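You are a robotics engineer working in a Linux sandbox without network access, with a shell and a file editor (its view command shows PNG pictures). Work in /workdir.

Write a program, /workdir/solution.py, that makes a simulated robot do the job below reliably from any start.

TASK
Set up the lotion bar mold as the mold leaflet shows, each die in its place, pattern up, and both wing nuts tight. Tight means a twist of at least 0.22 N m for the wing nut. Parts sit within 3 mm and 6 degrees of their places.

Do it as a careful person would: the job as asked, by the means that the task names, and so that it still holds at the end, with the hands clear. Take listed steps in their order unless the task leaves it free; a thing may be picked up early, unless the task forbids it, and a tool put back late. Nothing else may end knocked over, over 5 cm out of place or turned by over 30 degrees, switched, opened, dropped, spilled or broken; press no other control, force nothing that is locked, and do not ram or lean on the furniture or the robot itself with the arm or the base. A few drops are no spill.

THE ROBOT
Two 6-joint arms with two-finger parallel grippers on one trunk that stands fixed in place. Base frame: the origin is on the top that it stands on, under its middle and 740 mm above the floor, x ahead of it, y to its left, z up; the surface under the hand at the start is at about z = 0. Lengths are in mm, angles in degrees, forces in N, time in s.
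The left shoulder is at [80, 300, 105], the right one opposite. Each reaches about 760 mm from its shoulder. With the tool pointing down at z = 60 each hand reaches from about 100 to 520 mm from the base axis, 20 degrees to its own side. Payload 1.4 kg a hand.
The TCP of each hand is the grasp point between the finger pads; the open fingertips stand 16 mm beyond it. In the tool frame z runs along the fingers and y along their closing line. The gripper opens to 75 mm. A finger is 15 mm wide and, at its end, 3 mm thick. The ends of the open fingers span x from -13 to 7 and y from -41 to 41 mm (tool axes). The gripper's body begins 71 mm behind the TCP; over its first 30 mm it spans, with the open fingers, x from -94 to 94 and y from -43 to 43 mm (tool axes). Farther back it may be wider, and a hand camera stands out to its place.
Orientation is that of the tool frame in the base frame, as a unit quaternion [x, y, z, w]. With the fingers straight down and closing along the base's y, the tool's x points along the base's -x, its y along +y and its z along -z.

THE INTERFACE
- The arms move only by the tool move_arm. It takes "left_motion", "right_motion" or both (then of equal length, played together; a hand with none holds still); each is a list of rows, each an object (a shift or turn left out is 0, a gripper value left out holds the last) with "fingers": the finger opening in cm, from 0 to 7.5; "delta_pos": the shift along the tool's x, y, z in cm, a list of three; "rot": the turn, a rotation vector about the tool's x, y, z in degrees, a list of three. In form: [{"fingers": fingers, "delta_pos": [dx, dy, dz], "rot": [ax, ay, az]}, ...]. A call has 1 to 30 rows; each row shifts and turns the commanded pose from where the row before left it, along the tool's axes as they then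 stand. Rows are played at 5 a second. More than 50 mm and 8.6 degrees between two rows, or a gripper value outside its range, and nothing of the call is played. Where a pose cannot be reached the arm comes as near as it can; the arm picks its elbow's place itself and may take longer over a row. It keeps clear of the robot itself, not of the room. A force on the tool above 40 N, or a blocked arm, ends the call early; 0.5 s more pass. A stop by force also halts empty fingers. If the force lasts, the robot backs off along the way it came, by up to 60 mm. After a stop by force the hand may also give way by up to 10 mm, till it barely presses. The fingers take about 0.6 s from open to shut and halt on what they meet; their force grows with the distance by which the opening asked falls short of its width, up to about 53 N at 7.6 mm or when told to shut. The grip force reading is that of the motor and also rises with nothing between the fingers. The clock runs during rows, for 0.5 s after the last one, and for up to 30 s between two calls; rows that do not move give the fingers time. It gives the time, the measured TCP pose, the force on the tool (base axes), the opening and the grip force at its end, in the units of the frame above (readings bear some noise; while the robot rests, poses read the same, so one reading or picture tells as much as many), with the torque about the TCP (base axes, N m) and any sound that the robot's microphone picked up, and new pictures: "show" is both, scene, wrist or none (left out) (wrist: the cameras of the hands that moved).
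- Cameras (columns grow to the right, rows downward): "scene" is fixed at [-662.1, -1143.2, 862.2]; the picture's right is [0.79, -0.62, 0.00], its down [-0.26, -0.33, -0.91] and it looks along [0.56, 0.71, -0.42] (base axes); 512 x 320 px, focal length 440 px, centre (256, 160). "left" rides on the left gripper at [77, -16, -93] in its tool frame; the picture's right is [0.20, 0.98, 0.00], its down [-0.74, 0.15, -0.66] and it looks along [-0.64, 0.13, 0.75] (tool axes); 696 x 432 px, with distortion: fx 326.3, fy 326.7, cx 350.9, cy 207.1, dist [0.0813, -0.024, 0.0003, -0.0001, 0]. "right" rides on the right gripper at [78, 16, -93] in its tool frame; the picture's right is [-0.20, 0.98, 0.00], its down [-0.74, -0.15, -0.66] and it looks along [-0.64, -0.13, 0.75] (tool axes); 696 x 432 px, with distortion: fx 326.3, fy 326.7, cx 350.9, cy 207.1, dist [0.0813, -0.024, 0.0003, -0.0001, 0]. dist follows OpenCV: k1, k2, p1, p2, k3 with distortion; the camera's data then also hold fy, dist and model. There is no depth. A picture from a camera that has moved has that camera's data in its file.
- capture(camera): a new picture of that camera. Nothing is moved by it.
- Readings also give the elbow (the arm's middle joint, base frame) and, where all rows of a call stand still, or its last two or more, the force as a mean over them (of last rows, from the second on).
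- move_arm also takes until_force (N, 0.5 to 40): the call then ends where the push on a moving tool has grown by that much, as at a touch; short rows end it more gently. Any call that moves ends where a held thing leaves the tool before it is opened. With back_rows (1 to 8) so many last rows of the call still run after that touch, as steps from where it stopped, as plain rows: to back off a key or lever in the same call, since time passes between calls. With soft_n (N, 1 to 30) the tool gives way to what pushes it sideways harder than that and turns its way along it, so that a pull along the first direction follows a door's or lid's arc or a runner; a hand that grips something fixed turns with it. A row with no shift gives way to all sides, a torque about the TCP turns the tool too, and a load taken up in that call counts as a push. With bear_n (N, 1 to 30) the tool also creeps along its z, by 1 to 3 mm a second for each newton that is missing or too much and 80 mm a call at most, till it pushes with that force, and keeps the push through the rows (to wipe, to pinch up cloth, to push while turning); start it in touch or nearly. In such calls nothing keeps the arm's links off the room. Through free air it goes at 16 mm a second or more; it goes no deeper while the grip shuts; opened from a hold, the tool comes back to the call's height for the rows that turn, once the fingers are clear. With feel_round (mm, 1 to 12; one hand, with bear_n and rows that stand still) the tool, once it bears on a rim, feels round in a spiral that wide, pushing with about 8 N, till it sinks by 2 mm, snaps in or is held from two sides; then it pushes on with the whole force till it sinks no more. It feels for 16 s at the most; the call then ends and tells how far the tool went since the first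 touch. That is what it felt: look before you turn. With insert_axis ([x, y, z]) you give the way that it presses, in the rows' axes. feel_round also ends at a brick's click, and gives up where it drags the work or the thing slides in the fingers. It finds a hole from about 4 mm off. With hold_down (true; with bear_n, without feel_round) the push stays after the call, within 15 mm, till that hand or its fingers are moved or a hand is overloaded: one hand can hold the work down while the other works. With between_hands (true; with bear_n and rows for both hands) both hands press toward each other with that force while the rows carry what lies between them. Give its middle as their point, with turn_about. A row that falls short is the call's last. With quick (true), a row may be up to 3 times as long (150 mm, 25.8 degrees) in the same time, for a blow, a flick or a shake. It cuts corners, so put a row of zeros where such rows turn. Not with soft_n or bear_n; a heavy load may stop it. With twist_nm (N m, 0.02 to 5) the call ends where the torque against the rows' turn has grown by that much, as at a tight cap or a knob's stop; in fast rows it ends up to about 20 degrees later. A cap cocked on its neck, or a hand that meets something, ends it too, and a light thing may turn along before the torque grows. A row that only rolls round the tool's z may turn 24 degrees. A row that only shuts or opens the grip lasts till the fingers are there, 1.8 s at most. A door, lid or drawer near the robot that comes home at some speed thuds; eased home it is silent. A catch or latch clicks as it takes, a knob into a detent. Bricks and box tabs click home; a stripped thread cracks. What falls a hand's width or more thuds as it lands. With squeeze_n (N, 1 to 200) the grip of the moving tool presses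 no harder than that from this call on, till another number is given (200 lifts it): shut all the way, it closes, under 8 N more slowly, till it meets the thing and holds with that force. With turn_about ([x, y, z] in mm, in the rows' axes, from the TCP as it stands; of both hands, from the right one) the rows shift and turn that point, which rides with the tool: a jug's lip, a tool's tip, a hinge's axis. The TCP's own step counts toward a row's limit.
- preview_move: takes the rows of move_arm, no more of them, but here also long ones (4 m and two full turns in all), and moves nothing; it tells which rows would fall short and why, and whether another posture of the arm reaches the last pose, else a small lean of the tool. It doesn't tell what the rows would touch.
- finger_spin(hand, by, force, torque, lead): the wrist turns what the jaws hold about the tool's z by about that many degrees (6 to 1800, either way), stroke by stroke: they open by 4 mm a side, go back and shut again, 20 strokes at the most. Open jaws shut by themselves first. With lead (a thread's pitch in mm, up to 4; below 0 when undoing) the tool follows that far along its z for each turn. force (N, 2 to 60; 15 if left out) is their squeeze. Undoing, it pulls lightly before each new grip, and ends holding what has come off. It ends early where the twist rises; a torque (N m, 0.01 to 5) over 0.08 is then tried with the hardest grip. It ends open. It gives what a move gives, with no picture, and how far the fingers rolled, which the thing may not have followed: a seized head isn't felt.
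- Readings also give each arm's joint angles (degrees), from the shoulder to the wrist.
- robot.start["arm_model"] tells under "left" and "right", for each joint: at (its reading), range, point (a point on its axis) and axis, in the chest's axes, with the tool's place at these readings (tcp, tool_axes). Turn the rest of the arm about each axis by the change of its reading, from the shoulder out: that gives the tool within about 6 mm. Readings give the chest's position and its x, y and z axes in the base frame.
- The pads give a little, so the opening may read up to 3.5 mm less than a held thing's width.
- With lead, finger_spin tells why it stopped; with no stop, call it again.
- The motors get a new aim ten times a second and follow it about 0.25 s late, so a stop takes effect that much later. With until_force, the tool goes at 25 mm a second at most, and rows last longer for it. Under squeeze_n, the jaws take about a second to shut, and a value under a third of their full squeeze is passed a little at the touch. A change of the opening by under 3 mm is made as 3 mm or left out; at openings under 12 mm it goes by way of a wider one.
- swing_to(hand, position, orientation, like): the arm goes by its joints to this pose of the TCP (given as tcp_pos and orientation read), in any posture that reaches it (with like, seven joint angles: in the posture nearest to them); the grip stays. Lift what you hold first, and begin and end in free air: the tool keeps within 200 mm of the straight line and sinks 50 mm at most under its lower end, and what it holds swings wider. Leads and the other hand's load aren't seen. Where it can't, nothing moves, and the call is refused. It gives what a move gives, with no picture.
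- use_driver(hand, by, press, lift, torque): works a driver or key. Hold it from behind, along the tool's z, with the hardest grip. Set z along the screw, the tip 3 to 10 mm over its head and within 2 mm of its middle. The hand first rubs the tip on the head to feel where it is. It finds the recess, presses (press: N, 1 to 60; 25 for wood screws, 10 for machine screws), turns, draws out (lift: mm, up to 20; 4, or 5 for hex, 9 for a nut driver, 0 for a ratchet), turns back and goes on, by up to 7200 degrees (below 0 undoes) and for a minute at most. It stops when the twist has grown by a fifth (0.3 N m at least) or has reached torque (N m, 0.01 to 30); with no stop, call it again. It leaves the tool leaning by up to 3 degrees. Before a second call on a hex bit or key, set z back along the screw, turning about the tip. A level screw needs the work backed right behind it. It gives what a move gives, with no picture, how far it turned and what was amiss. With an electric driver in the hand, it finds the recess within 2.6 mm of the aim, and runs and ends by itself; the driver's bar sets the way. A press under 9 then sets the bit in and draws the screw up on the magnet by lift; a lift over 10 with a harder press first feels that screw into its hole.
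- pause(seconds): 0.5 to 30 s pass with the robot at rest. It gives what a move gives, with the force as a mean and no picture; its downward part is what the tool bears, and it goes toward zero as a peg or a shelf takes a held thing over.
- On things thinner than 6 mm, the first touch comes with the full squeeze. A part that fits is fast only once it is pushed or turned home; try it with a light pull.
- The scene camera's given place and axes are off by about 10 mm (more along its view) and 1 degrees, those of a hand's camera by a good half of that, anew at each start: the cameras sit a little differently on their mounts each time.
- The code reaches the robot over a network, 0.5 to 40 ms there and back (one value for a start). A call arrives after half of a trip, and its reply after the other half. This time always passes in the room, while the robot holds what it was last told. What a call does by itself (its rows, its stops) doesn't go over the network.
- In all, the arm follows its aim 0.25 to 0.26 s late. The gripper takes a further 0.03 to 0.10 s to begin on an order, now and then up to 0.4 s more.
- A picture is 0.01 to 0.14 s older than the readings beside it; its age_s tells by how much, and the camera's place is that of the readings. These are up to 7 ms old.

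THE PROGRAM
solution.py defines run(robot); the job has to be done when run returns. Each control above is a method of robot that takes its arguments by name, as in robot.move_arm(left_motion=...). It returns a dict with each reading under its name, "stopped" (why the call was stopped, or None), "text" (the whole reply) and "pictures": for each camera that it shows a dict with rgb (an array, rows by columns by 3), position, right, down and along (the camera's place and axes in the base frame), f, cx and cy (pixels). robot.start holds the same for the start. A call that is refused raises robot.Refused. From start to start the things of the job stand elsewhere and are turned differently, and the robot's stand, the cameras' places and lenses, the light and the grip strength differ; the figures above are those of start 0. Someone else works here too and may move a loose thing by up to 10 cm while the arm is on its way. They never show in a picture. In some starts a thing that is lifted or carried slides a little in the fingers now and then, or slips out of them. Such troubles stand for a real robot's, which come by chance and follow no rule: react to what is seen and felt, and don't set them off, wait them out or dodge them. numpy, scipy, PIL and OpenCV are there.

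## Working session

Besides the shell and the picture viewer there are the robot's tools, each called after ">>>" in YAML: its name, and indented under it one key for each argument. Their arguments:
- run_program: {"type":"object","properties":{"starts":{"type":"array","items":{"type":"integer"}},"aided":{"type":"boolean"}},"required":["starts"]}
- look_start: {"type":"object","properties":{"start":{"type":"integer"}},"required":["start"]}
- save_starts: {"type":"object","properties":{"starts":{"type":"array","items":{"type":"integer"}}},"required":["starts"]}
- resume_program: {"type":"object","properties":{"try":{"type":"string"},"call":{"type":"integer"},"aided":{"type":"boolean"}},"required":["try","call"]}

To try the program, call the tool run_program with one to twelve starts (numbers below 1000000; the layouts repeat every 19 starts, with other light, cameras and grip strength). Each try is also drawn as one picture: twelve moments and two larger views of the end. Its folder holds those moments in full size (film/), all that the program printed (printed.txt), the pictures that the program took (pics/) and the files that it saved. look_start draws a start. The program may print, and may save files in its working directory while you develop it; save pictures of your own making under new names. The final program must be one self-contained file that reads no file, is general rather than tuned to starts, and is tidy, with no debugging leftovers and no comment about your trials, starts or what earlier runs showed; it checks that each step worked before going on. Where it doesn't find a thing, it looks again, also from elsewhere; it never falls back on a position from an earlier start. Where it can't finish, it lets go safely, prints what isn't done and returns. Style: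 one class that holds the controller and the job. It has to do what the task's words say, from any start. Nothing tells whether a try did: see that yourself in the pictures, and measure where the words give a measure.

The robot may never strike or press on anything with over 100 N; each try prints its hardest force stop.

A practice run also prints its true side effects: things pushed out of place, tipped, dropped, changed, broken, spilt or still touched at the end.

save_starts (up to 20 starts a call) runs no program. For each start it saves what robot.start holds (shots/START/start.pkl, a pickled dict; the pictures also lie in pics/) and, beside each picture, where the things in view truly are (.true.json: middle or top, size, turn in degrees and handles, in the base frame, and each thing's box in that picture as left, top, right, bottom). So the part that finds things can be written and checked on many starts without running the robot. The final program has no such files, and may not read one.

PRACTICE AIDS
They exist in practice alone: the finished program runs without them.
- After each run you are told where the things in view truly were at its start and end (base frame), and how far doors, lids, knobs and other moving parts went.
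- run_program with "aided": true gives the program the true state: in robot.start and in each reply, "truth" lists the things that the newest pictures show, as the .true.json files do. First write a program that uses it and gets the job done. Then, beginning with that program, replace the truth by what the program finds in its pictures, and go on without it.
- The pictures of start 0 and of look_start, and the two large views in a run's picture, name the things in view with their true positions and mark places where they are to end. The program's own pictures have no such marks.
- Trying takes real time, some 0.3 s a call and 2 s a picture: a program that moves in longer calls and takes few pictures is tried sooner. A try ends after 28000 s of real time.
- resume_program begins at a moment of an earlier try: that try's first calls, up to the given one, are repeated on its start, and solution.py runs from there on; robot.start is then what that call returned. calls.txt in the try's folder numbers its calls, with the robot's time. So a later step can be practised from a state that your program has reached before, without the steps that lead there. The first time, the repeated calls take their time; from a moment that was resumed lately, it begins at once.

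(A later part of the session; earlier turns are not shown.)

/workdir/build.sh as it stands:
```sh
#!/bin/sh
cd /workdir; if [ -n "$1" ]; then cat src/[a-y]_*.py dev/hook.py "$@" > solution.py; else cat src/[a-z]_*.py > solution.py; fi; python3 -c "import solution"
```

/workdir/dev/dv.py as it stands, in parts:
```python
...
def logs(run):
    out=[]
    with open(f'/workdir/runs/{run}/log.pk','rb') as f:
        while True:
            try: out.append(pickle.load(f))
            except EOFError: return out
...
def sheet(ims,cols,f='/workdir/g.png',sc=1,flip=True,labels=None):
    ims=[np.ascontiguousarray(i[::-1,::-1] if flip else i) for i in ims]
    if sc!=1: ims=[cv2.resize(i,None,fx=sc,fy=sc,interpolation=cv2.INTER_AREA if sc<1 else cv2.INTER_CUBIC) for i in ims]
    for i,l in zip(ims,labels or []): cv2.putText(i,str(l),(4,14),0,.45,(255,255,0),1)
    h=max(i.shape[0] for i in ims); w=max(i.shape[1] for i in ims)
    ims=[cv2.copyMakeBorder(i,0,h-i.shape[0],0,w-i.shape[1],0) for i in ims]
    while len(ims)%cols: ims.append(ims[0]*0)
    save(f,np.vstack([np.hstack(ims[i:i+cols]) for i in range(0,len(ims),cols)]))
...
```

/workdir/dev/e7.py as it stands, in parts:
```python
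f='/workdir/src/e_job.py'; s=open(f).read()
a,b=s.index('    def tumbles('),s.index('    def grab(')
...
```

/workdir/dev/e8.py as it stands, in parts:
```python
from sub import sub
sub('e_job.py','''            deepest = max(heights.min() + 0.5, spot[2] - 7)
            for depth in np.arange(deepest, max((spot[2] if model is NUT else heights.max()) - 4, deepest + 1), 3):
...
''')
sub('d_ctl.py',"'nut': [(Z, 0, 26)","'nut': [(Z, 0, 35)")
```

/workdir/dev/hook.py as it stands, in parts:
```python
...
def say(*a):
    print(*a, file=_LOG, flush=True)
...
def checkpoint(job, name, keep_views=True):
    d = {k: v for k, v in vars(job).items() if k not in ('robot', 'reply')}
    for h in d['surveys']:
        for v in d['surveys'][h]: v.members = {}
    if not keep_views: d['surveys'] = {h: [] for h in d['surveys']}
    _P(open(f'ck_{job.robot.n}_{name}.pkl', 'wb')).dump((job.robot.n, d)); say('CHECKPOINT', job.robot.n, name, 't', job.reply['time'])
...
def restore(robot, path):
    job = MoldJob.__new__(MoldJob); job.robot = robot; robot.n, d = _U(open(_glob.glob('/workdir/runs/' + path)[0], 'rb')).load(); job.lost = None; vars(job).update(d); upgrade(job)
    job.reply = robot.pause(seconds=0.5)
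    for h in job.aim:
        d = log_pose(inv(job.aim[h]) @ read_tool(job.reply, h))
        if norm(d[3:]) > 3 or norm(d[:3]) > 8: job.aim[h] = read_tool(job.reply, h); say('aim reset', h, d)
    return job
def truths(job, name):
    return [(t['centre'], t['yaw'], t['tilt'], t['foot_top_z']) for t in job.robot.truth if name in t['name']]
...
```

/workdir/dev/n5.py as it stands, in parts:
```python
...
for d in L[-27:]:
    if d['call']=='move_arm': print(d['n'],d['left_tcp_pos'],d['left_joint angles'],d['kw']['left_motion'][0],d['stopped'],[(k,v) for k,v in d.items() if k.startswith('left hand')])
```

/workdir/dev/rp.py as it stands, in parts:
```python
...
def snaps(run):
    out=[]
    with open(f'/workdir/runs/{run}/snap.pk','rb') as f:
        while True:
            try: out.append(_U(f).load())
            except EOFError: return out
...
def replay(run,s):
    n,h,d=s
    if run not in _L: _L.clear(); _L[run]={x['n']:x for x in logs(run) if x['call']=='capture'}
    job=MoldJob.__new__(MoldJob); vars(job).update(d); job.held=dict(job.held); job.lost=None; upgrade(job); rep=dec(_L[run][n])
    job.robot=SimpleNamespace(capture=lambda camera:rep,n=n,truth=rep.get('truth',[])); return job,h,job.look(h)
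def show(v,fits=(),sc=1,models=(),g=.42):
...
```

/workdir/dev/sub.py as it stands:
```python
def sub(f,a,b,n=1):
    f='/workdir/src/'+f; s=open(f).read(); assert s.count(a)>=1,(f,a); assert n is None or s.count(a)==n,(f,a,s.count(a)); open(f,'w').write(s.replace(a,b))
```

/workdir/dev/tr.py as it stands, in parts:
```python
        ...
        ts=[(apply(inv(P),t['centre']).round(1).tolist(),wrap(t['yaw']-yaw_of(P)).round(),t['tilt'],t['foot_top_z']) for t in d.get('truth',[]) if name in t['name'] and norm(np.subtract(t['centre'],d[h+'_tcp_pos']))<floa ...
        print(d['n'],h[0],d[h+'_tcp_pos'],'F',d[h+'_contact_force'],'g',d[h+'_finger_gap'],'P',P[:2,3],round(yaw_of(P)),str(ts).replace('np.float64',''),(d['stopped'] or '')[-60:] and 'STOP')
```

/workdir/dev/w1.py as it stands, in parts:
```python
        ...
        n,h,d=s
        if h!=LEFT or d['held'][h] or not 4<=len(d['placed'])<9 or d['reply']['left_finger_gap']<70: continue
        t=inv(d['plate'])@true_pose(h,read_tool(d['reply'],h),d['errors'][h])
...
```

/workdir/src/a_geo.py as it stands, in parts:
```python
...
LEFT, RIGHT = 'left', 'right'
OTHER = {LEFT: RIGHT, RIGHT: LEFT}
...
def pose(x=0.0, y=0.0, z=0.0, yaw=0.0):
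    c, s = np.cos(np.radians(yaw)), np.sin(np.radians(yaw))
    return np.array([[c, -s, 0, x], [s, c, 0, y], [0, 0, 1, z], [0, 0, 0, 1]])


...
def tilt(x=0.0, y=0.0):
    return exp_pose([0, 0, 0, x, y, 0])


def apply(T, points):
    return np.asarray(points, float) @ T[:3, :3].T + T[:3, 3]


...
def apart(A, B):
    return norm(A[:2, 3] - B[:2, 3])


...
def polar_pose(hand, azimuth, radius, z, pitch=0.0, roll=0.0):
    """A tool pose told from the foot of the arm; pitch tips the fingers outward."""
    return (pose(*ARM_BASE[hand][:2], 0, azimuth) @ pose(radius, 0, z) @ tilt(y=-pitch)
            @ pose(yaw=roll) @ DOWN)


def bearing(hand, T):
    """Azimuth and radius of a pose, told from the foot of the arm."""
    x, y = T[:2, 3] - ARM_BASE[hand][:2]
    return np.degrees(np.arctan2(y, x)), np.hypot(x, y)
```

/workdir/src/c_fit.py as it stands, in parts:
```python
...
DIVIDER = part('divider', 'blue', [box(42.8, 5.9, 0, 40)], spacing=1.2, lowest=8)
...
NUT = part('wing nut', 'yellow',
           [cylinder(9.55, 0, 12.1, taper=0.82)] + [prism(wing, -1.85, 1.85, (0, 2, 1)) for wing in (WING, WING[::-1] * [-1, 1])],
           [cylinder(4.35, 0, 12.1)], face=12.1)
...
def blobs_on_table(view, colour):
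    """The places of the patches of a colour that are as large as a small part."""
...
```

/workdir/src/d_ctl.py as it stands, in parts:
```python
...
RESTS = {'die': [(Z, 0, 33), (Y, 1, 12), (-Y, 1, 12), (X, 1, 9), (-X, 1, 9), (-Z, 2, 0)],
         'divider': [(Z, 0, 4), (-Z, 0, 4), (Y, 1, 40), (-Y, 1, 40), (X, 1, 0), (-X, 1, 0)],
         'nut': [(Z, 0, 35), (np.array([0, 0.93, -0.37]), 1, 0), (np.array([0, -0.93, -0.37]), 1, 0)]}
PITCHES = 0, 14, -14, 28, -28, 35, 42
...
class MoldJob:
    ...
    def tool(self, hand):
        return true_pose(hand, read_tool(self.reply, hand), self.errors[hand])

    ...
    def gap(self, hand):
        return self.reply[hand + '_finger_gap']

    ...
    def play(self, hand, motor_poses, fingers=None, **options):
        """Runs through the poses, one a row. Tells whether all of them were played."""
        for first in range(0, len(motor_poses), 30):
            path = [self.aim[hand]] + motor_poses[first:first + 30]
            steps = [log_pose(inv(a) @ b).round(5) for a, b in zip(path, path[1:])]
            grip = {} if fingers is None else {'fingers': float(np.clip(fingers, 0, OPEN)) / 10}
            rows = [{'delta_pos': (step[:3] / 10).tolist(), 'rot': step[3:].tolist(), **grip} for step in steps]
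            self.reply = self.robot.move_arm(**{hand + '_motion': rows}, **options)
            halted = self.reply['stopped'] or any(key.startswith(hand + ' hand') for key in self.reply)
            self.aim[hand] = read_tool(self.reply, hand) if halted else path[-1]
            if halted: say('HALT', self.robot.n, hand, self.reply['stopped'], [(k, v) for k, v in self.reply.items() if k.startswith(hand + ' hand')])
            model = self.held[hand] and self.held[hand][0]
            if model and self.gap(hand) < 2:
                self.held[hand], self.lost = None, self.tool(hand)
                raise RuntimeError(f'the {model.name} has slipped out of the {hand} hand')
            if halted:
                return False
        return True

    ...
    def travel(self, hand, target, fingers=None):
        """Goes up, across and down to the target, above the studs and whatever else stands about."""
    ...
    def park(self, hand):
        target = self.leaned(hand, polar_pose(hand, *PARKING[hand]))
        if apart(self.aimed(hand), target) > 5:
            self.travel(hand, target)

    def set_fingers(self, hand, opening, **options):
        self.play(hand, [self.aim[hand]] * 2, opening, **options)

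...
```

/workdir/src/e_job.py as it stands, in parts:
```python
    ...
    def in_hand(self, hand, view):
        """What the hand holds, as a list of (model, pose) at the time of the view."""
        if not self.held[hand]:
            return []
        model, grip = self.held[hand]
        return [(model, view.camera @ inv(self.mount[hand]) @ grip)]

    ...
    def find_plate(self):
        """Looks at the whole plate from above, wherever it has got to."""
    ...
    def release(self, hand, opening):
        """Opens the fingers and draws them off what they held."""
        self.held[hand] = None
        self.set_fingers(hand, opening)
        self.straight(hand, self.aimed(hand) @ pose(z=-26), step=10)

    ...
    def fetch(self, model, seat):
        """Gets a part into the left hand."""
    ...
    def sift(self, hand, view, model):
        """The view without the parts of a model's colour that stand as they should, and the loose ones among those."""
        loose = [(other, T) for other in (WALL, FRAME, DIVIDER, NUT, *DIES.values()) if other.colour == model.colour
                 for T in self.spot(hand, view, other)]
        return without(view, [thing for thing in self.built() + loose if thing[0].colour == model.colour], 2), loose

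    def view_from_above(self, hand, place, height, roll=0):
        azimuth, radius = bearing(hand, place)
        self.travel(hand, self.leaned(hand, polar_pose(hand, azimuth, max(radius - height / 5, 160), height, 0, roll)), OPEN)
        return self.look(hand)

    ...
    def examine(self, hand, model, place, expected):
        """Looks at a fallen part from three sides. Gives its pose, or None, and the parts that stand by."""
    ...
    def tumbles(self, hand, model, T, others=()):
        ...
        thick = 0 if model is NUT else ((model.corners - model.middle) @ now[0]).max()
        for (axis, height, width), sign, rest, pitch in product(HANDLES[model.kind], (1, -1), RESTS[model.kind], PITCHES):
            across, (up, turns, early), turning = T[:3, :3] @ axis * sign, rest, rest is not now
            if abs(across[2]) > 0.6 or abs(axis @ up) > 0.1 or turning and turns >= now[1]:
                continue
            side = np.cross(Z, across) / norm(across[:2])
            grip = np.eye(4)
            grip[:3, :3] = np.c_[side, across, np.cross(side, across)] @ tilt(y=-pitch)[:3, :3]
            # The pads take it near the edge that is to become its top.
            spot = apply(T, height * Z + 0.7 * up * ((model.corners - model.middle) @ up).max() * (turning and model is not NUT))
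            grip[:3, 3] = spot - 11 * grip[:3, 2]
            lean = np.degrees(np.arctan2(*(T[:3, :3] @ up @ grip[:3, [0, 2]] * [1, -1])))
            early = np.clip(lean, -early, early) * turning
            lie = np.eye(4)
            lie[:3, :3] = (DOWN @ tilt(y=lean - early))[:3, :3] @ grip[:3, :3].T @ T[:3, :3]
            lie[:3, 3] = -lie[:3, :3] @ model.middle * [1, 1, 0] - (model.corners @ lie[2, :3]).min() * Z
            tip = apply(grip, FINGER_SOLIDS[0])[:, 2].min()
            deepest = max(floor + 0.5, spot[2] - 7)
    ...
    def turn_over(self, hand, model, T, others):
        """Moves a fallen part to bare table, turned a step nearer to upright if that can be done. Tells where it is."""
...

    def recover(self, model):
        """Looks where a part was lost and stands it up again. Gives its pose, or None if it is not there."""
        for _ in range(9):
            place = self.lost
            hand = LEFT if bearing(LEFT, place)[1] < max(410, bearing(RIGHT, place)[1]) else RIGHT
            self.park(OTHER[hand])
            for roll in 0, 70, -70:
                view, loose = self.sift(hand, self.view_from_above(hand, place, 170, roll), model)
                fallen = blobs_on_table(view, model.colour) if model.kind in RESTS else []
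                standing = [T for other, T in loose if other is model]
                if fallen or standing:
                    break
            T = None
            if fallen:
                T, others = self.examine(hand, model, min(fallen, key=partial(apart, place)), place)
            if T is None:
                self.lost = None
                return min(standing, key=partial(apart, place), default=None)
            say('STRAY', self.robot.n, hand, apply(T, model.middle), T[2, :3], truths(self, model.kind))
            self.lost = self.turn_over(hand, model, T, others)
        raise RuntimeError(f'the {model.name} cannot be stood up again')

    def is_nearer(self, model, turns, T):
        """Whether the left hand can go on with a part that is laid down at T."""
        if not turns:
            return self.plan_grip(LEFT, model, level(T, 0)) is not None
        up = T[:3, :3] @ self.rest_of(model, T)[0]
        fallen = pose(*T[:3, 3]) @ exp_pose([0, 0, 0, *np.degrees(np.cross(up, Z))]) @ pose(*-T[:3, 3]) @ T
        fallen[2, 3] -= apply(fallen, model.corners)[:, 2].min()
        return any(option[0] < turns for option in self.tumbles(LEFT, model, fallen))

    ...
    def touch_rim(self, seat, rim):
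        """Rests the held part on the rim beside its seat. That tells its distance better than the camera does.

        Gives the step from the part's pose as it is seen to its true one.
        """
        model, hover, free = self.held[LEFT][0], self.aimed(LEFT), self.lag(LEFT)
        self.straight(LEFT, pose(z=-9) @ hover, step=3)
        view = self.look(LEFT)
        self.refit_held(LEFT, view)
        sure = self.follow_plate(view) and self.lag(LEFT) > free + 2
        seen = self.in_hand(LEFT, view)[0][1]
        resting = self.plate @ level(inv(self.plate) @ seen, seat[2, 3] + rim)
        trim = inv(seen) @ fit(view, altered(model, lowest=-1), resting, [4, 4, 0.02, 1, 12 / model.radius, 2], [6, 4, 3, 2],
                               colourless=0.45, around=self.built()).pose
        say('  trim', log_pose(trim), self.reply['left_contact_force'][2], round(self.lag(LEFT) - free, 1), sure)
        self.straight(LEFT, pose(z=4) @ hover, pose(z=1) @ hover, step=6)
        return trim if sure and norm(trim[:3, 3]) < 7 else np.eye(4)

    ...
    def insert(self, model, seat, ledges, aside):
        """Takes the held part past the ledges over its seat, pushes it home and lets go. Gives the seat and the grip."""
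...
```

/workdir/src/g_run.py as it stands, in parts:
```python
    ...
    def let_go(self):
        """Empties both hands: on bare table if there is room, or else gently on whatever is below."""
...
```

>>> resume_program:
  try: "033_start24"
  call: 63
  aided: true

```text
start 24: the program ran to its end; ended at 734 s after 419 calls; force stops 0; side effects: none; picture: runs/035_start24/film.png
truly, at the start (base frame, mm): mold plate middle [314.0, 98.0, 43.0], turned 47.0 degrees; honeycomb die middle [240.0, -208.0, 12.0], turned -87.0 degrees; flower die middle [244.0, -296.0, 12.0], turned -87.0 degrees; leaf die middle [236.0, -120.0, 12.0], turned -87.0 degrees; grooved side wall middle [253.0, 411.0, 28.0], turned -90.0 degrees; grooved side wall middle [323.0, 411.0, 28.0], turned -90.0 degrees; divider middle [396.0, -102.0, 25.0], turned -87.0 degrees; divider middle [399.0, -168.0, 25.0], turned -87.0 degrees; divider middle [402.0, -234.0, 25.0], turned -87.0 degrees; divider middle [405.0, -300.0, 25.0], turned -87.0 degrees; clamp frame middle [413.0, 412.0, 19.0], turned -90.0 degrees; wing nut middle [313.0, -155.0, 16.0], turned -87.0 degrees; wing nut middle [318.0, -255.0, 16.0], turned -87.0 degrees; mold wall tray middle [338.0, 411.0, 8.0], turned -90.0 degrees; mold die tray middle [320.0, -205.0, 7.0], turned -87.0 degrees; mold leaflet middle [600.0, 336.0, 133.0], turned -90.0 degrees
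truly, at the end (base frame, mm): mold plate middle [362.0, 127.0, 43.0], turned 56.0 degrees; honeycomb die middle [155.0, 120.0, 7.0], turned -8.0 degrees; flower die middle [244.0, -296.0, 12.0], turned -87.0 degrees; leaf die middle [236.0, -120.0, 12.0], turned -87.0 degrees; grooved side wall middle [253.0, 411.0, 28.0], turned -90.0 degrees; grooved side wall middle [323.0, 411.0, 28.0], turned -90.0 degrees; divider middle [396.0, -102.0, 25.0], turned -87.0 degrees; divider middle [399.0, -168.0, 25.0], turned -87.0 degrees; divider middle [402.0, -234.0, 25.0], turned -87.0 degrees; divider middle [144.0, 64.0, 3.0], turned -157.0 degrees; clamp frame middle [413.0, 412.0, 19.0], turned -90.0 degrees; wing nut middle [312.0, -39.0, 9.0], turned 87.0 degrees; wing nut middle [222.0, 153.0, 8.0], turned -56.0 degrees; mold die tray middle [320.0, -205.0, 7.0], turned -87.0 degrees; stick leaflet middle [637.0, -120.0, 133.0], turned -90.0 degrees
```

```bash
cd /workdir && sed 's/np.float64//g; s/\(\.[0-9][0-9]\)[0-9]*/\1/g' runs/035_start24/dev.txt | grep -v "^   plate\|footprint\|dragged\|^at part\|^gripped" | cut -c1-170 | head -150
```

```text
MATCH 0 0.99 0.89 [-16.36   0.85  -0.08]
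planned [324.25 127.44  17.  ] 47.03 6.43
found [332.92 116.26  17.12] 53.96 10.40
planned [345.91 131.18  17.  ] 53.06 7.19
found [345.49 125.72  17.27] 55.48 7.79
===== yellow die
   spot wing nut 0.96 1.0 [ 297.97 -254.81    5.33] [ 297.99 -254.8     5.31] 92.3
   spot yellow die 0.89 0.96 [ 221.18 -207.5     4.09] [ 220.95 -207.64    4.64] 92.0
   pocket [0, np.float32(0.55)]
   spot yellow die 0.96 1.0 [ 222.57 -207.74    4.68] [ 222.54 -207.76    4.74] 91.9
   pocket [0, np.float32(0.36)]
   held fresh 0.98 1.0 [ 0.93 -0.27 -1.09 -0.02  0.12  0.23] 33.7
   held  1.0 1.0 [-0.12 -0.07  0.02  0.08 -0.37  0.03] 33.7
   held  1.0 1.0 [ 0.1   0.13  1.44  0.04 -2.94  0.14] 33.7
set down n 119 pos [210.64  -9.18  19.71] lag [ 0.62 -0.72 -0.32 -0.07 -0.01 -0.11] F [1.4 4.8 6.5] M [-0.09  0.14 -0.01] gap 33.7 54.8 
   spot yellow die 0.9 1.0 [210.43 -11.34  -1.47] [210.39 -11.23  -1.28] 83.6
   pocket [0, np.float32(0.40)]
   held fresh 0.93 0.98 [-0.57  0.11 -0.32  0.15  0.3  -0.14] 33.7
   held  0.86 0.84 [ 0.05 -0.   -0.76  0.06 -1.48 -0.11] 33.7
DROPPED table 143 [([132.0, 58.0, 17.0], -65.0, 90, [0.0, 35.0]), ([244.0, -296.0, 12.0], -87.0, 0, [5.0, 19.0]), ([236.0, -120.0, 12.0], -87.0, 0, [5.0, 19.0]), ([320.0,
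CHECKPOINT 143 drop t 213.5
   spot wing nut 0.81 1.0 [ 295.34 -155.53    2.64] [ 293.59 -152.7     4.91] 91.9
   spot wing nut 0.74 1.0 [ 299.22 -254.92    2.58] [ 297.37 -251.25    4.87] 92.0
   spot wing nut 0.81 0.46 [ 298.28 -156.2     2.43] [ 295.77 -152.44    4.83] 93.7
   spot wing nut 0.86 1.0 [ 295.9  -154.1     4.05] [ 294.62 -153.1     5.  ] 92.2
   locate [(0.82)] [117.69  58.35  21.08] [-0.06 -0.99  0.09]
STRAY 155 left [116.04  58.24  16.46] [-0.   -1.    0.01] [([132.0, 58.0, 17.0], -65.0, 90, [0.0, 35.0]), ([244.0, -296.0, 12.0], -87.0, 0, [5.0, 19.0]), ([236.0, -120.0,
  tumble 1 [ 0.   -0.01 -1.  ] [ 0.  0. -1.] [-0. -1. -0.] 14
at stray n 162 pos [117.28  58.15  24.57] lag [-0.61  0.95  1.47  0.1  -0.26 -0.21] F [ 0.  -0.9  0.8] M [ 0.02 -0.03  0.  ] gap 28.1 0.1 
grabbed n 164 pos [116.92  57.67  24.59] lag [-0.89  0.43  1.46  0.01 -0.2   0.21] F [-1.9  1.2  0.1] M [ 0.02 -0.02  0.  ] gap 13.2 55.1 
   held fresh 0.8 1.0 [-2.1   0.51 -0.79 -0.22  0.12  0.43] 13.2
   held  0.95 1.0 [-0.02  0.06  0.06  0.01  0.21  0.05] 13.2
set down n 175 pos [224.18 170.43  24.15] lag [-0.33 -0.05  1.73 -0.21 -0.35  0.04] F [ 2.  -0.5  6.1] M [ 0.07  0.07 -0.04] gap 13.2 54.4 
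   spot wing nut 0.86 1.0 [ 295.95 -155.49    3.22] [ 294.71 -152.81    4.97] 92.4
   spot wing nut 0.84 1.0 [ 300.57 -256.26    2.87] [ 299.13 -252.47    4.87] 92.2
   spot wing nut 0.78 1.0 [ 300.93 -256.1     2.65] [ 299.04 -250.8     4.75] 92.1
   spot wing nut 0.9 0.62 [ 296.44 -155.84    2.56] [ 294.74 -151.67    4.87] 92.1
   locate [(0.88)] [225.22 172.07  21.51] [-0.04 -1.    0.04]
STRAY 187 left [223.6  170.99  16.36] [ 0.   -1.    0.01] [([240.0, 171.0, 17.0], -38.0, 90, [0.0, 35.0]), ([244.0, -296.0, 12.0], -87.0, 0, [5.0, 19.0]), ([236.0, -120.0
  tumble 0 [-0.47  0.   -0.88] [ 0.47 -0.   -0.88] [-0.   -0.54  0.84] 48
at stray n 192 pos [218.39 162.04  26.07] lag [ 0.78 -1.47  1.09 -0.02  0.11 -0.23] F [0.2 0.2 1.1] M [ 0.   -0.02  0.01] gap 62.0 0.1 
grabbed n 194 pos [218.81 161.85  26.1 ] lag [ 0.67 -1.92  1.12 -0.08 -0.07 -0.26] F [-0.1  0.8 -0.1] M [0.01 0.01 0.01] gap 47.5 54.9 
   held fresh 0.78 0.89 [-1.29  0.02 -0.94 -0.12 -0.05  0.15] 47.5
   held  0.88 1.0 [-0.28 -0.    0.18  0.04 -0.17 -0.05] 47.5
set down n 206 pos [207.25 155.42  30.33] lag [3.9  0.32 1.47 0.27 1.08 0.38] F [ 0.3 -1.5  6.1] M [-0.04  0.01  0.05] gap 47.5 55.3 
   spot yellow die 0.94 1.0 [201.42 160.45  -1.32] [201.22 160.6   -0.74] 46.2
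   pocket [0, np.float32(0.66)]
   spot yellow die 0.95 1.0 [202.71 159.6   -1.61] [202.75 159.72  -1.41] 46.5
   pocket [0, np.float32(0.35)]
   held fresh 0.96 0.96 [ 0.29  0.23  0.88  0.1   0.57 -0.23] 33.7
   held  0.97 0.96 [-0.08 -0.01  0.16 -0.01  0.07 -0.12] 33.7
FETCHED 222
DROPPED plate 227 []
CHECKPOINT 227 drop t 329.2
   spot wing nut 0.89 0.77 [ 300.39 -255.43    2.52] [ 299.5  -251.99    4.89] 91.6
   spot wing nut 0.84 0.5 [ 296.26 -155.54    2.53] [ 295.33 -152.92    4.95] 91.5
   spot yellow die 0.96 1.0 [150.13 110.43  -0.92] [150.22 110.48  -0.67] 153.7
   pocket [0, np.float32(10.28)]
   spot yellow die 0.99 1.0 [151.36 109.64  -2.  ] [151.47 109.9   -1.41] 153.5
   pocket [0, np.float32(8.06)]
   spot yellow die 0.85 1.0 [151.37 110.02  -1.84] [151.24 110.26  -1.31] 153.4
   pocket [0, np.float32(11.15)]
   spot yellow die 0.93 1.0 [152.32 110.13  -1.95] [152.07 110.08  -1.29] 153.8
   pocket [0, np.float32(12.78)]
   locate [(0.93)] [151.2  110.23   6.61] [-0.06 -0.1   0.99]
   pocket [0, np.float32(8.08)]
   pocket [0, np.float32(11.25)]
   pocket [0, np.float32(12.45)]
STRAY 242 left [151.53 110.18   5.96] [-0.01 -0.   -1.  ] []
  tumble 1 [-0.67 -0.01 -0.74] [ 0.59  0.   -0.81] [ 0.   -0.98 -0.21] 48
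at stray n 247 pos [159.21 126.92  16.35] lag [-0.69 -0.66  0.51  0.1  -0.45 -0.16] F [1.5 4.4 9. ] M [ 0.   -0.21  0.12] gap 61.7 0.0 
grabbed n 249 pos [159.78 127.43  16.75] lag [-0.43 -0.39 -0.28  0.02 -0.16 -0.32] F [-1.8 -0.8  0.8] M [0.   0.01 0.01] gap 47.2 54.8 
HALT 250 left stopped in row 5 (left hand): the held thing left the tool; the commanded pose is now the measured one []
   held sought
   held fresh 0.1 0.24 [ 3.03 -0.05  0.01  0.1  -0.44 -0.11] 10.6
ERROR 252 the yellow die has slipped out of the left hand
===== divider
   spot divider 0.96 1.0 [ 388.75 -300.31    0.96] [ 383.99 -299.79    4.62] 2.2
   spot divider 0.9 1.0 [ 386.46 -232.93    0.59] [ 381.51 -233.65    4.6 ] 2.4
   spot divider 0.98 0.74 [ 386.02 -234.25    1.67] [ 384.77 -235.17    4.23] 1.8
   spot divider 0.94 1.0 [ 388.04 -302.69    3.17] [ 387.   -302.41    4.5 ] 1.9
   held fresh 0.96 1.0 [-0.56 -0.07 -0.13  0.29  0.52 -0.06] 5.0
   held  0.97 1.0 [-0.03 -0.   -0.03  0.01 -0.22  0.17] 5.0
   held  1.0 1.0 [ 0.1  -0.24 -0.03 -0.3   0.   -0.12] 5.0
set down n 274 pos [209.6  -15.89  41.68] lag [ 0.87 -0.68  1.12  0.18 -0.43  0.06] F [1.5 3.4 7.6] M [-0.07 -0.01  0.  ] gap 5.0 55.1 
   spot divider 0.95 1.0 [210.45 -12.48  -2.16] [210.4  -11.52  -1.02] 83.3
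   held fresh 1.0 1.0 [ 1.12 -0.    0.26  0.02 -0.2   0.01] 5.0
   held  1.0 1.0 [ 0.    0.08  0.28 -0.08 -0.33 -0.06] 5.0
DROPPED table 297 [([396.0, -102.0, 25.0], -87.0, 0, [5.0, 45.0]), ([399.0, -168.0, 25.0], -87.0, 0, [5.0, 45.0]), ([402.0, -234.0, 25.0], -87.0, 0, [5.0, 45.0]), ([168.0
CHECKPOINT 297 drop t 435.7
   spot divider 0.87 1.0 [ 381.4  -169.67    2.68] [ 378.62 -166.37    4.8 ] 0.3
   spot divider 0.88 0.45 [ 377.28 -107.86    2.52] [ 375.33 -103.9     4.88] 169.9
   spot divider 0.75 1.0 [153.01  67.44   0.68] [153.07  67.03  -0.2 ] 115.3
   spot divider 0.9 0.63 [ 378.66 -177.03   -4.56] [ 381.84 -172.73    3.32] 2.3
   spot divider 1.0 1.0 [ 383.32 -239.75    3.24] [ 383.4  -239.4     3.56] 1.7
ERROR 305 the left hand cannot reach [ 393. -246.  120.]
===== wing nut
   spot wing nut 0.97 1.0 [ 293.97 -154.1     4.59] [ 293.59 -154.39    5.15] 93.4
   spot wing nut 0.94 1.0 [ 297.85 -254.47    5.04] [ 297.7  -254.49    5.26] 92.3
   spot wing nut 0.81 1.0 [ 298.83 -254.81    6.56] [ 298.77 -255.19    5.88] 92.8
   held fresh 0.86 0.92 [ 0.2  -0.21 -0.94 -0.14 -0.55  0.49] 16.8
   held  0.89 0.77 [ 0.08  0.06 -0.   -0.09 -0.62  0.09] 17.8
   held  0.84 0.92 [-0.01  0.12  0.09  0.09  0.54  0.12] 16.8
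set down n 331 pos [209.68 -10.12  17.54] lag [ 0.42  0.3  -0.39  0.11 -0.13  0.16] F [ 1.1  3.  10.9] M [-0.01  0.09 -0.01] gap 16.8 54.8 
   spot wing nut 0.76 1.0 [209.7   -8.84   0.7 ] [209.85  -9.15   0.17] 103.0
   held sought
   held fresh 0.74 0.56 [ 0.08 -0.02 -0.92 -0.02 -0.77  0.43] 16.8
   held  0.89 0.94 [-0.    0.09  0.19  0.02  0.23  0.1 ] 16.8
DROPPED table 352 [([313.0, -155.0, 16.0], -87.0, 0, [5.0, 26.0]), ([208.0, 5.0, 8.0], -56.0, 128, [-5.0, 22.0])]
CHECKPOINT 352 drop t 525.4
   spot wing nut 0.86 1.0 [ 295.26 -155.52    2.78] [ 293.6  -152.85    4.93] 92.2
   spot yellow die 0.83 0.95 [138.35 120.36  -1.42] [138.29 120.45  -0.87] -7.9
   pocket [0, np.float32(10.02)]
   spot yellow die 0.94 1.0 [139.06 119.32  -2.54] [139.27 119.71  -1.65] 172.0
   pocket [0, np.float32(7.20)]
   spot yellow die 0.95 1.0 [139.64 120.23  -1.6 ] [139.55 120.4   -1.19] -7.8
   pocket [0, np.float32(12.00)]
   spot yellow die 0.97 1.0 [139.54 120.16  -1.82] [139.36 120.11  -1.36] 172.6
   pocket [0, np.float32(13.93)]
   locate [(0.31)] [134.29 126.02  26.25] [-0.44  0.84 -0.33]
   spot wing nut 0.83 1.0 [ 295.36 -156.05    6.38] [ 295.42 -155.86    5.98] 92.0
   held fresh 0.89 0.92 [ 0.23 -0.19 -0.58 -0.07 -0.38 -0.17] 16.8
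   held  0.84 0.85 [ 0.04  0.05 -0.14 -0.06 -0.07  0.01] 16.8
   held  0.9 0.92 [ 0.03  0.13 -0.09  0.04  0.05 -0.14] 16.8
   held  0.89 0.92 [ 0.06 -0.1  -0.05 -0.08 -0.51  0.15] 16.8
set down n 390 pos [178.68  79.55  18.79] lag [ 1.34  0.98 -1.62 -0.05  0.06 -0.  ] F [ 1.4  4.1 11.6] M [ 0.08 -0.01 -0.02] gap 16.8 55.0 
   spot wing nut 0.81 1.0 [179.51  79.61  -0.12] [179.5   79.51  -0.26] 73.0
   held fresh 0.7 0.8 [ 0.38  0.14 -0.02  0.02  0.09 -0.14] 16.8
   held  0.86 0.87 [ 0.04  0.   -0.11  0.08 -0.4  -0.03] 16.8
FETCHED 406
DROPPED plate 410 [([312.0, -39.0, 9.0], 87.0, 90, [-7.0, 24.0]), ([208.0, 5.0, 8.0], -56.0, 128, [-5.0, 22.0])]
CHECKPOINT 410 drop t 610.7
   spot yellow die 0.97 0.6 [138.48 120.59  -1.44] [138.67 120.56  -1.04] 171.8
   pocket [0, np.float32(24.48)]
   spot yellow die 0.99 1.0 [139.56 120.69  -1.3 ] [139.5  120.48  -0.99] 172.0
   pocket [0, np.float32(18.68)]
   locate [(0.75)] [192.39   5.73   6.65] [-0.16  0.82 -0.54]
STRAY 420 left [192.21   5.06   8.76] [ 0.03  0.79 -0.62] [([312.0, -39.0, 9.0], 87.0, 90, [-7.0, 24.0]), ([208.0, 5.0, 8.0], -56.0, 128, [-5.0, 22.0])]
  tumble 1 [ 0.24  0.03 -0.97] [-0.04  0.   -1.  ] [ 0.    0.93 -0.37] 41
at stray n 426 pos [186.52  -0.07  17.33] lag [ 0.59  1.25 -0.96 -0.19  0.24  0.24] F [-1.6 -2.6 10. ] M [0.28 0.33 0.16] gap 54.8 0.1 
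grabbed n 428 pos [186.58   1.93  17.55] lag [ 1.79 -0.36 -0.93  0.3   0.27  0.18] F [-0.9  0.   2.5] M [0.05 0.05 0.03] gap 39.6 54.9 
   held sought
   held fresh 0.76 0.83 [ 3.84 -0.28  1.19 -0.34 -3.6   1.27] 39.6
   held  0.74 0.79 [-0.11 -0.1   0.18 -0.08  0.06  0.32] 39.6
   held  0.73 0.76 [-0.08  0.02  0.07 -0.07  0.05  0.14] 39.6
set down n 441 pos [203.38 149.74  17.73] lag [-0.6   0.4   1.9  -0.   -0.12 -0.1 ] F [-1.6 -0.2  8.8] M [0.08 0.01 0.03] gap 39.6 55.1 
   spot yellow die 0.83 0.99 [138.93 119.85  -2.63] [138.88 120.35  -1.39] 172.8
   pocket [0, np.float32(13.78)]
   spot yellow die 0.87 1.0 [137.9  119.38  -1.79] [138.19 119.86  -1.08] 172.3
   pocket [0, np.float32(7.36)]
```

View /workdir/runs/035_start24/film.png

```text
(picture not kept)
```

```bash
cd /workdir && sed 's/np.float64//g; s/\(\.[0-9][0-9]\)[0-9]*/\1/g' runs/035_start24/dev.txt | grep -v "^   plate\|footprint\|dragged\|^at part\|^gripped" | cut -c1-170 | tail -n +151 | grep -v "pocket\|spot yellow"; cat dev/dv.py | head -50; cat dev/tr.py
```

```text
   locate [(0.29)] [150.59 131.16  26.91] [ 0.18 -0.98  0.03]
   locate [(0.7)] [294.67 -39.11  10.8 ] [ 0.37 -0.93 -0.09]
STRAY 482 left [294.54 -39.03   9.1 ] [ 0.33 -0.94  0.01] [([312.0, -39.0, 9.0], 87.0, 90, [-7.0, 24.0]), ([222.0, 153.0, 8.0], -56.0, 128, [-5.0, 22.0])]
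ERROR 482 the wing nut lies where no hand can grip it
import pickle,cv2,numpy as np,glob,sys
np.set_printoptions(suppress=True,linewidth=170,precision=2)
def logs(run):
    out=[]
    with open(f'/workdir/runs/{run}/log.pk','rb') as f:
        while True:
            try: out.append(pickle.load(f))
            except EOFError: return out
def dec(d):
    d=dict(d); d['pictures']={c:{**p,'rgb':cv2.imdecode(p['rgb'],1) if p['rgb'].ndim<3 else p['rgb']} for c,p in d['pictures'].items()}; return d
def save(f,im): cv2.imwrite(f,np.ascontiguousarray(im[:,:,::-1]))
def sheet(ims,cols,f='/workdir/g.png',sc=1,flip=True,labels=None):
    ims=[np.ascontiguousarray(i[::-1,::-1] if flip else i) for i in ims]
    if sc!=1: ims=[cv2.resize(i,None,fx=sc,fy=sc,interpolation=cv2.INTER_AREA if sc<1 else cv2.INTER_CUBIC) for i in ims]
    for i,l in zip(ims,labels or []): cv2.putText(i,str(l),(4,14),0,.45,(255,255,0),1)
    h=max(i.shape[0] for i in ims); w=max(i.shape[1] for i in ims)
    ims=[cv2.copyMakeBorder(i,0,h-i.shape[0],0,w-i.shape[1],0) for i in ims]
    while len(ims)%cols: ims.append(ims[0]*0)
    save(f,np.vstack([np.hstack(ims[i:i+cols]) for i in range(0,len(ims),cols)]))
def runs(pre): return sorted((p.split('/')[-1] for p in glob.glob(f'/workdir/runs/{pre}_*')),key=lambda s:int(s.split('start')[1]))
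# truth trace: tr.py run name n0 n1
from rp import *
run,name,a,b=sys.argv[1],sys.argv[2],int(sys.argv[3]),int(sys.argv[4]); last=None;P=None
for d in logs(run):
    for t in d.get('truth',[]):
        if t['name']=='mold plate': P=pose(*t['centre'][:2],17,t['yaw']); pt=t['tilt']
    if a<=d['n']<=b and d['call']!='capture':
        h='right' if 'right_motion' in d['kw'] else 'left'
        ts=[(apply(inv(P),t['centre']).round(1).tolist(),wrap(t['yaw']-yaw_of(P)).round(),t['tilt'],t['foot_top_z']) for t in d.get('truth',[]) if name in t['name'] and norm(np.subtract(t['centre'],d[h+'_tcp_pos']))<float(sys.argv[5] if len(sys.argv)>5 else 130)]
        print(d['n'],h[0],d[h+'_tcp_pos'],'F',d[h+'_contact_force'],'g',d[h+'_finger_gap'],'P',P[:2,3],round(yaw_of(P)),str(ts).replace('np.float64',''),(d['stopped'] or '')[-60:] and 'STOP')
```

```bash
cd /workdir/dev && cat > /tmp/a.py <<'EOF'
from rp import *
import rp; rp.say=lambda *a:None
run='035_start24'
S=snaps(run); print([s[0] for s in S if 225<s[0]<260])
ims=[]
for s in S:
    if 236<=s[0]<=252:
        job,h,v=replay(run,s); ims.append(show(v,models=job.in_hand(h,v)))
sheet(ims[-4:],2)
for d in logs(run):
    if 244<=d['n']<=252 and d['call']!='capture': print(d['n'],d['left_tcp_pos'],d['left_finger_gap'],d['left_contact_force'],[(t['centre'],t['yaw'],t['tilt']) for t in d.get('truth',[]) if 'honey' in t['name']])
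EOF
cp /tmp/a.py a_.py; python3 a_.py
```

```text
[230, 232, 234, 236, 238, 240, 242, 251, 255, 258]
244 [174.1, 118.9, 65.9] 62.0 [0.7, 1.0, 1.6] []
245 [174.2, 119.3, 36.6] 62.0 [-0.3, -0.9, -1.0] []
246 [172.9, 119.3, 36.5] 62.0 [-0.2, 0.4, 0.0] []
247 [171.2, 118.9, 20.8] 61.7 [1.5, 4.4, 9.0] []
248 [172.0, 119.5, 21.3] 62.0 [-2.2, -0.6, -0.9] []
249 [171.8, 119.4, 21.2] 47.2 [-1.8, -0.8, 0.8] [([165.0, 110.0, 7.0], -25.0, 180)]
250 [172.3, 118.8, 45.2] 10.6 [0.4, 0.4, -1.4] [([155.0, 120.0, 7.0], -7.0, 180)]
252 [174.8, 118.1, 141.5] 0.0 [-2.0, 0.3, -2.2] [([155.0, 120.0, 7.0], -7.0, 180)]
```

View /workdir/g.png

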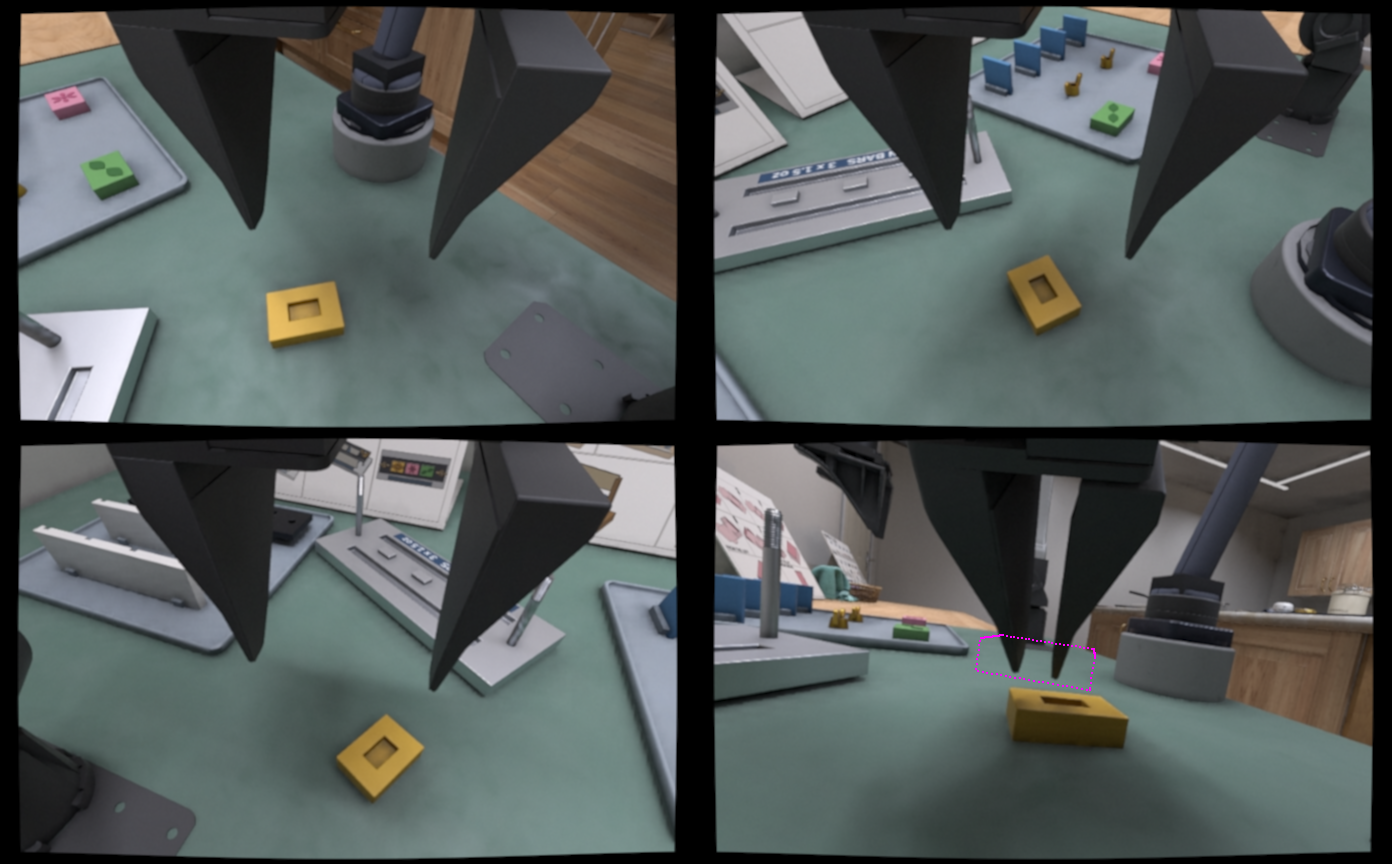

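```bash
cd /workdir/dev && cat > /tmp/ed.py <<'EOF'
import sys; sys.path.insert(0,'/workdir/dev')
from sub import sub
sub('d_ctl.py',"'nut': [(Z, 0, 35), (np.array([0, 0.93, -0.37]), 1, 0), (np.array([0, -0.93, -0.37]), 1, 0)]}","'nut': [(Z, 0, 48), (np.array([0, 0.79, -0.61]), 1, 0), (np.array([0, -0.79, -0.61]), 1, 0)]}")
sub('d_ctl.py',"if model and self.gap(hand) < 2:","if model and (self.gap(hand) < 2 or 'left the tool' in str(self.reply['stopped'])):")
sub('e_job.py',"spot = apply(T, height * Z + 0.7 * up","spot = apply(T, height * Z + 0.4 * up")
sub('e_job.py',"            # The pads take it near the edge that is to become its top.\n","            # The pads take it toward the edge that is to become its top.\n")
s=open('/workdir/src/e_job.py').read()
a=s.index("    def recover(self, model):"); b=s.index("    def is_nearer(")
s=s[:a]+'''    def recover(self, model):
        """Looks where a part was lost and stands it up again. Gives its pose, or None if it is not there."""
        for _ in range(10):
            place, self.lost = self.lost, None
            hand = LEFT if bearing(LEFT, place)[1] < max(410, bearing(RIGHT, place)[1]) else RIGHT
            self.park(OTHER[hand])
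            for roll in 0, 70, -70:
                view, loose = self.sift(hand, self.view_from_above(hand, place, 170, roll), model)
                fallen = blobs_on_table(view, model.colour) if model.kind in RESTS else []
                seen = [(T, True) for other, T in loose if other is model] + [(T, False) for T in fallen]
                T, upright = min(seen, key=lambda thing: apart(thing[0], place), default=(None, True))
                if T is not None and apart(T, place) < 160:
                    break
            if upright:
                return T
            if apart(T, place) > 80:
                self.lost = T
                continue
            T, others = self.examine(hand, model, T, place)
            if T is None:
                return None
            say('STRAY', self.robot.n, hand, apply(T, model.middle), T[2, :3], [t for t in truths(self, model.kind) if t[2]])
            self.lost = self.turn_over(hand, model, T, others)
        raise RuntimeError(f'the {model.name} cannot be stood up again')

'''+s[b:]
open('/workdir/src/e_job.py','w').write(s)
EOF
python3 /tmp/ed.py; cat t1.py; python3 t1.py | cut -c1-150 | tail -30
```

```text
# offline: plan whole tumbling sequences
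from rp import *
import rp,time; rp.say=lambda *a:None
def lying(m,up,x,y,yaw,z=0):
    T=np.eye(4); T[:3,:3]=Rotation.align_vectors([Z],[up])[0].as_matrix(); T=pose(yaw=yaw)@T
    T[:3,3]=[x,y,0]-T[:3,:3]@m.middle; T[2,3]-=apply(T,m.corners)[:,2].min()-z; return T
for ck in sys.argv[1:]:
  job=load(ck); print(ck,job.plate[:2,3],yaw_of(job.plate))
  for m,up,at in [(DIES['pink'],-Z,(250,-280,30,5)),(DIES['pink'],X,(140,0,70,0)),(DIVIDER,Y,(330,-200,10,5)),(DIVIDER,Y,(140,20,100,0)),(DIVIDER,X,(140,20,100,0)),(NUT,RESTS['nut'][1][0],(140,20,100,0)),(NUT,RESTS['nut'][2][0],(300,-250,0,5))]:
    T=lying(m,up,*at); t0=time.time(); print(m.name,up,at)
    for k in range(5):
        hand = LEFT if bearing(LEFT, T)[1] < max(410, bearing(RIGHT, T)[1]) else RIGHT
        opts=job.tumbles(hand,m,T)
        for i,(turns,grip,width,lie) in enumerate(opts[:8]):
            S=job.free_spot(hand,m,grip,lie,partial(job.is_nearer,m,turns))
            if S is not None: break
        else: print('   stuck',len(opts)); break
        tl=lambda A:round(np.degrees(np.arcsin(A[2,0])))
        print('  ',hand,i,'turns',turns,'w',width,'pitch',tl(T@grip),'->',tl(S@grip),'up',S[2,:3],'at',S[:2,3],'tip z',round(apply(T@grip,gripper_points(width))[:,2].min(),1),round(apply(S@grip,gripper_points(75))[:,2].min(),1),'t',round(time.time()-t0,1))
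        if not turns: break
        u=S[:3,:3]@job.rest_of(m,S)[0]; T=pose(*S[:3,3])@exp_pose([0,0,0,*np.degrees(np.cross(u,Z))])@pose(*-S[:3,3])@S; T[2,3]-=apply(T,m.corners)[:,2].min()
```

```bash
cd /workdir/dev && python3 t1.py '035_start24/ck_227_drop.pkl' '033_start25/ck_*_at0.pkl' | cut -c1-150
cat > x4.py <<'EOF'
@guarded
def run(robot):
    job = restore(robot, '035_start24/ck_227_drop.pkl')
    steps = job.steps(('yellow', 'pink', 'green'))
    def stow(model):
        job.travel(LEFT, pose(130, 500, 0, 30) @ pose(0, 50 * (model is NUT) - 50 * (model is DIVIDER)) @ inv(job.held[LEFT][1])); job.release(LEFT, 60)
    job.find_plate(); job.fetch(*steps[0][:2]); say('FETCHED', robot.n); stow(steps[0][0])
    for step in steps[5], steps[10]:
        model, seat = step[:2]
        say('=====', model.name); job.fetch(model, seat)
        for where in 'table', 'plate':
            try:
                if where == 'table': job.travel(LEFT, polar_pose(LEFT, -62, 220, 75, 40, 40))
                else: job.travel(LEFT, job.plate @ pose(-40, 10, 85) @ seat @ tilt(x=20) @ inv(job.held[LEFT][1]))
                job.held[LEFT] = None; job.set_fingers(LEFT, 75); robot.pause(seconds=1); job.lost = job.tool(LEFT)
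                say('DROPPED', where, robot.n, [t for t in truths(job, model.kind) if t[2]]); checkpoint(job, 'drop', False)
                job.find_plate(); job.fetch(model, seat); say('FETCHED', robot.n)
            except RuntimeError as e:
                say('ERROR', robot.n, e); job.let_go(); job.lost = None; break
        if job.held[LEFT]: stow(model)
EOF
cd ..; ./build.sh dev/x4.py
```

```text
Still running in the background as job /tmp/bash_jobs.1000/e505d3ebb4e9 (pid 9035).
```

```bash
cd /workdir; J=/tmp/bash_jobs.1000/e505d3ebb4e9; cat $J/stdout $J/stderr; ls $J; ps aux | grep -c "t1.py"; ps aux | grep "t1.py" | head -3
```

```text
035_start24/ck_227_drop.pkl [345.84 126.98] 55.672583042277765
pink die [-0. -0. -1.] (250, -280, 30, 5)
   right 0 turns 2 w 34 pitch 0 -> 0 up [ 0.  0. -1.] at [210. -10.] tip z 5.5 0.5 t 0.7
   left 0 turns 1 w 34 pitch -42 -> 39 up [-0.99 -0.   -0.16] at [179.33 118.12] tip z 0.5 15.2 t 2.1
   left 0 turns 0 w 34 pitch 28 -> -29 up [-0.54  0.    0.84] at [251.61 201.74] tip z 17.0 12.4 t 3.0
pink die [1. 0. 0.] (140, 0, 70, 0)
   left 0 turns 0 w 34 pitch 28 -> -29 up [0.54 0.   0.84] at [251.61 201.74] tip z 17.0 12.4 t 1.2
divider [0. 1. 0.] (330, -200, 10, 5)
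   stuck 12
divider [0. 1. 0.] (140, 20, 100, 0)
   stuck 10
divider [1. 0. 0.] (140, 20, 100, 0)
   left 1 turns 1 w 6 pitch 0 -> 0 up [ 1. -0.  0.] at [224.42 167.55] tip z 14.4 14.4 t 2.7
   left 1 turns 1 w 6 pitch 0 -> 0 up [ 1. -0.  0.] at [224.42 167.55] tip z 14.4 14.4 t 5.2
   left 1 turns 1 w 6 pitch 0 -> 0 up [1. 0. 0.] at [224.42 167.55] tip z 14.4 14.4 t 7.7
   left 1 turns 1 w 6 pitch 0 -> 0 up [ 1. -0.  0.] at [224.42 167.55] tip z 14.4 14.4 t 10.2
   left 1 turns 1 w 6 pitch 0 -> 0 up [ 1. -0.  0.] at [224.42 167.55] tip z 14.4 14.4 t 12.9
wing nut [ 0.    0.79 -0.61] (140, 20, 100, 0)
   left 0 turns 1 w 41 pitch 0 -> 0 up [-0.    0.79 -0.61] at [216.6  159.79] tip z 0.5 0.5 t 3.9
   left 0 turns 0 w 41 pitch -42 -> 38 up [-0.    0.74  0.67] at [179.26 117.38] tip z 0.5 2.8 t 4.6
wing nut [ 0.   -0.79 -0.61] (300, -250, 0, 5)
   right 0 turns 1 w 41 pitch 0 -> 0 up [ 0.   -0.79 -0.61] at [216.48 -14.95] tip z 5.5 0.5 t 0.9
   left 0 turns 0 w 41 pitch -42 -> 38 up [-0.   -0.74  0.67] at [179.26 117.38] tip z 0.5 2.8 t 1.7
033_start25/ck_*_at0.pkl [280.16 122.94] 19.495994301344055
pink die [-0. -0. -1.] (250, -280, 30, 5)
   right 0 turns 2 w 34 pitch 0 -> 0 up [ 0.  0. -1.] at [210. -25.] tip z 5.5 0.5 t 0.8
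   left 0 turns 1 w 48 pitch -42 -> 36 up [-0.    0.98 -0.21] at [216.82 -24.43] tip z 0.5 11.8 t 2.1
   left 0 turns 0 w 48 pitch 28 -> -29 up [0.   0.54 0.84] at [296.28 245.85] tip z 10.0 8.6 t 2.9
pink die [1. 0. 0.] (140, 0, 70, 0)
   left 0 turns 0 w 34 pitch 14 -> -43 up [0.54 0.   0.84] at [266.2  244.65] tip z 17.0 11.0 t 0.9
divider [0. 1. 0.] (330, -200, 10, 5)
   stuck 12
divider [0. 1. 0.] (140, 20, 100, 0)
   stuck 5
divider [1. 0. 0.] (140, 20, 100, 0)
   left 0 turns 1 w 6 pitch 0 -> 0 up [ 1. -0.  0.] at [265.12 242.82] tip z 14.4 14.4 t 1.1
   left 1 turns 1 w 6 pitch 0 -> 0 up [ 1.  0. -0.] at [265.12 242.82] tip z 14.4 14.4 t 3.8
   left 1 turns 1 w 6 pitch 0 -> 0 up [ 1.  0. -0.] at [265.12 242.82] tip z 14.4 14.4 t 6.6
   left 1 turns 1 w 6 pitch 0 -> 0 up [ 1.  0. -0.] at [265.12 242.82] tip z 14.4 14.4 t 9.4
   left 1 turns 1 w 6 pitch 0 -> 0 up [ 1.  0. -0.] at [265.12 242.82] tip z 14.4 14.4 t 12.2
wing nut [ 0.    0.79 -0.61] (140, 20, 100, 0)
   left 0 turns 1 w 41 pitch 0 -> 0 up [-0.    0.79 -0.61] at [217.88 -22.92] tip z 0.5 0.5 t 3.5
   left 0 turns 0 w 41 pitch -42 -> 38 up [0.   0.74 0.67] at [232.58  -8.93] tip z 0.5 2.8 t 4.2
wing nut [ 0.   -0.79 -0.61] (300, -250, 0, 5)
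   right 0 turns 1 w 41 pitch 0 -> 0 up [ 0.   -0.79 -0.61] at [217.59 -22.03] tip z 5.5 0.5 t 0.7
   left 0 turns 0 w 41 pitch -42 -> 38 up [-0.   -0.74  0.67] at [232.58  -8.93] tip z 0.5 2.8 t 1.4
pid
rc
stderr
stdout
waiter
1
agent     9179  0.0  0.0   4320  2652 ?        S    13:32   0:00 grep t1.py
```

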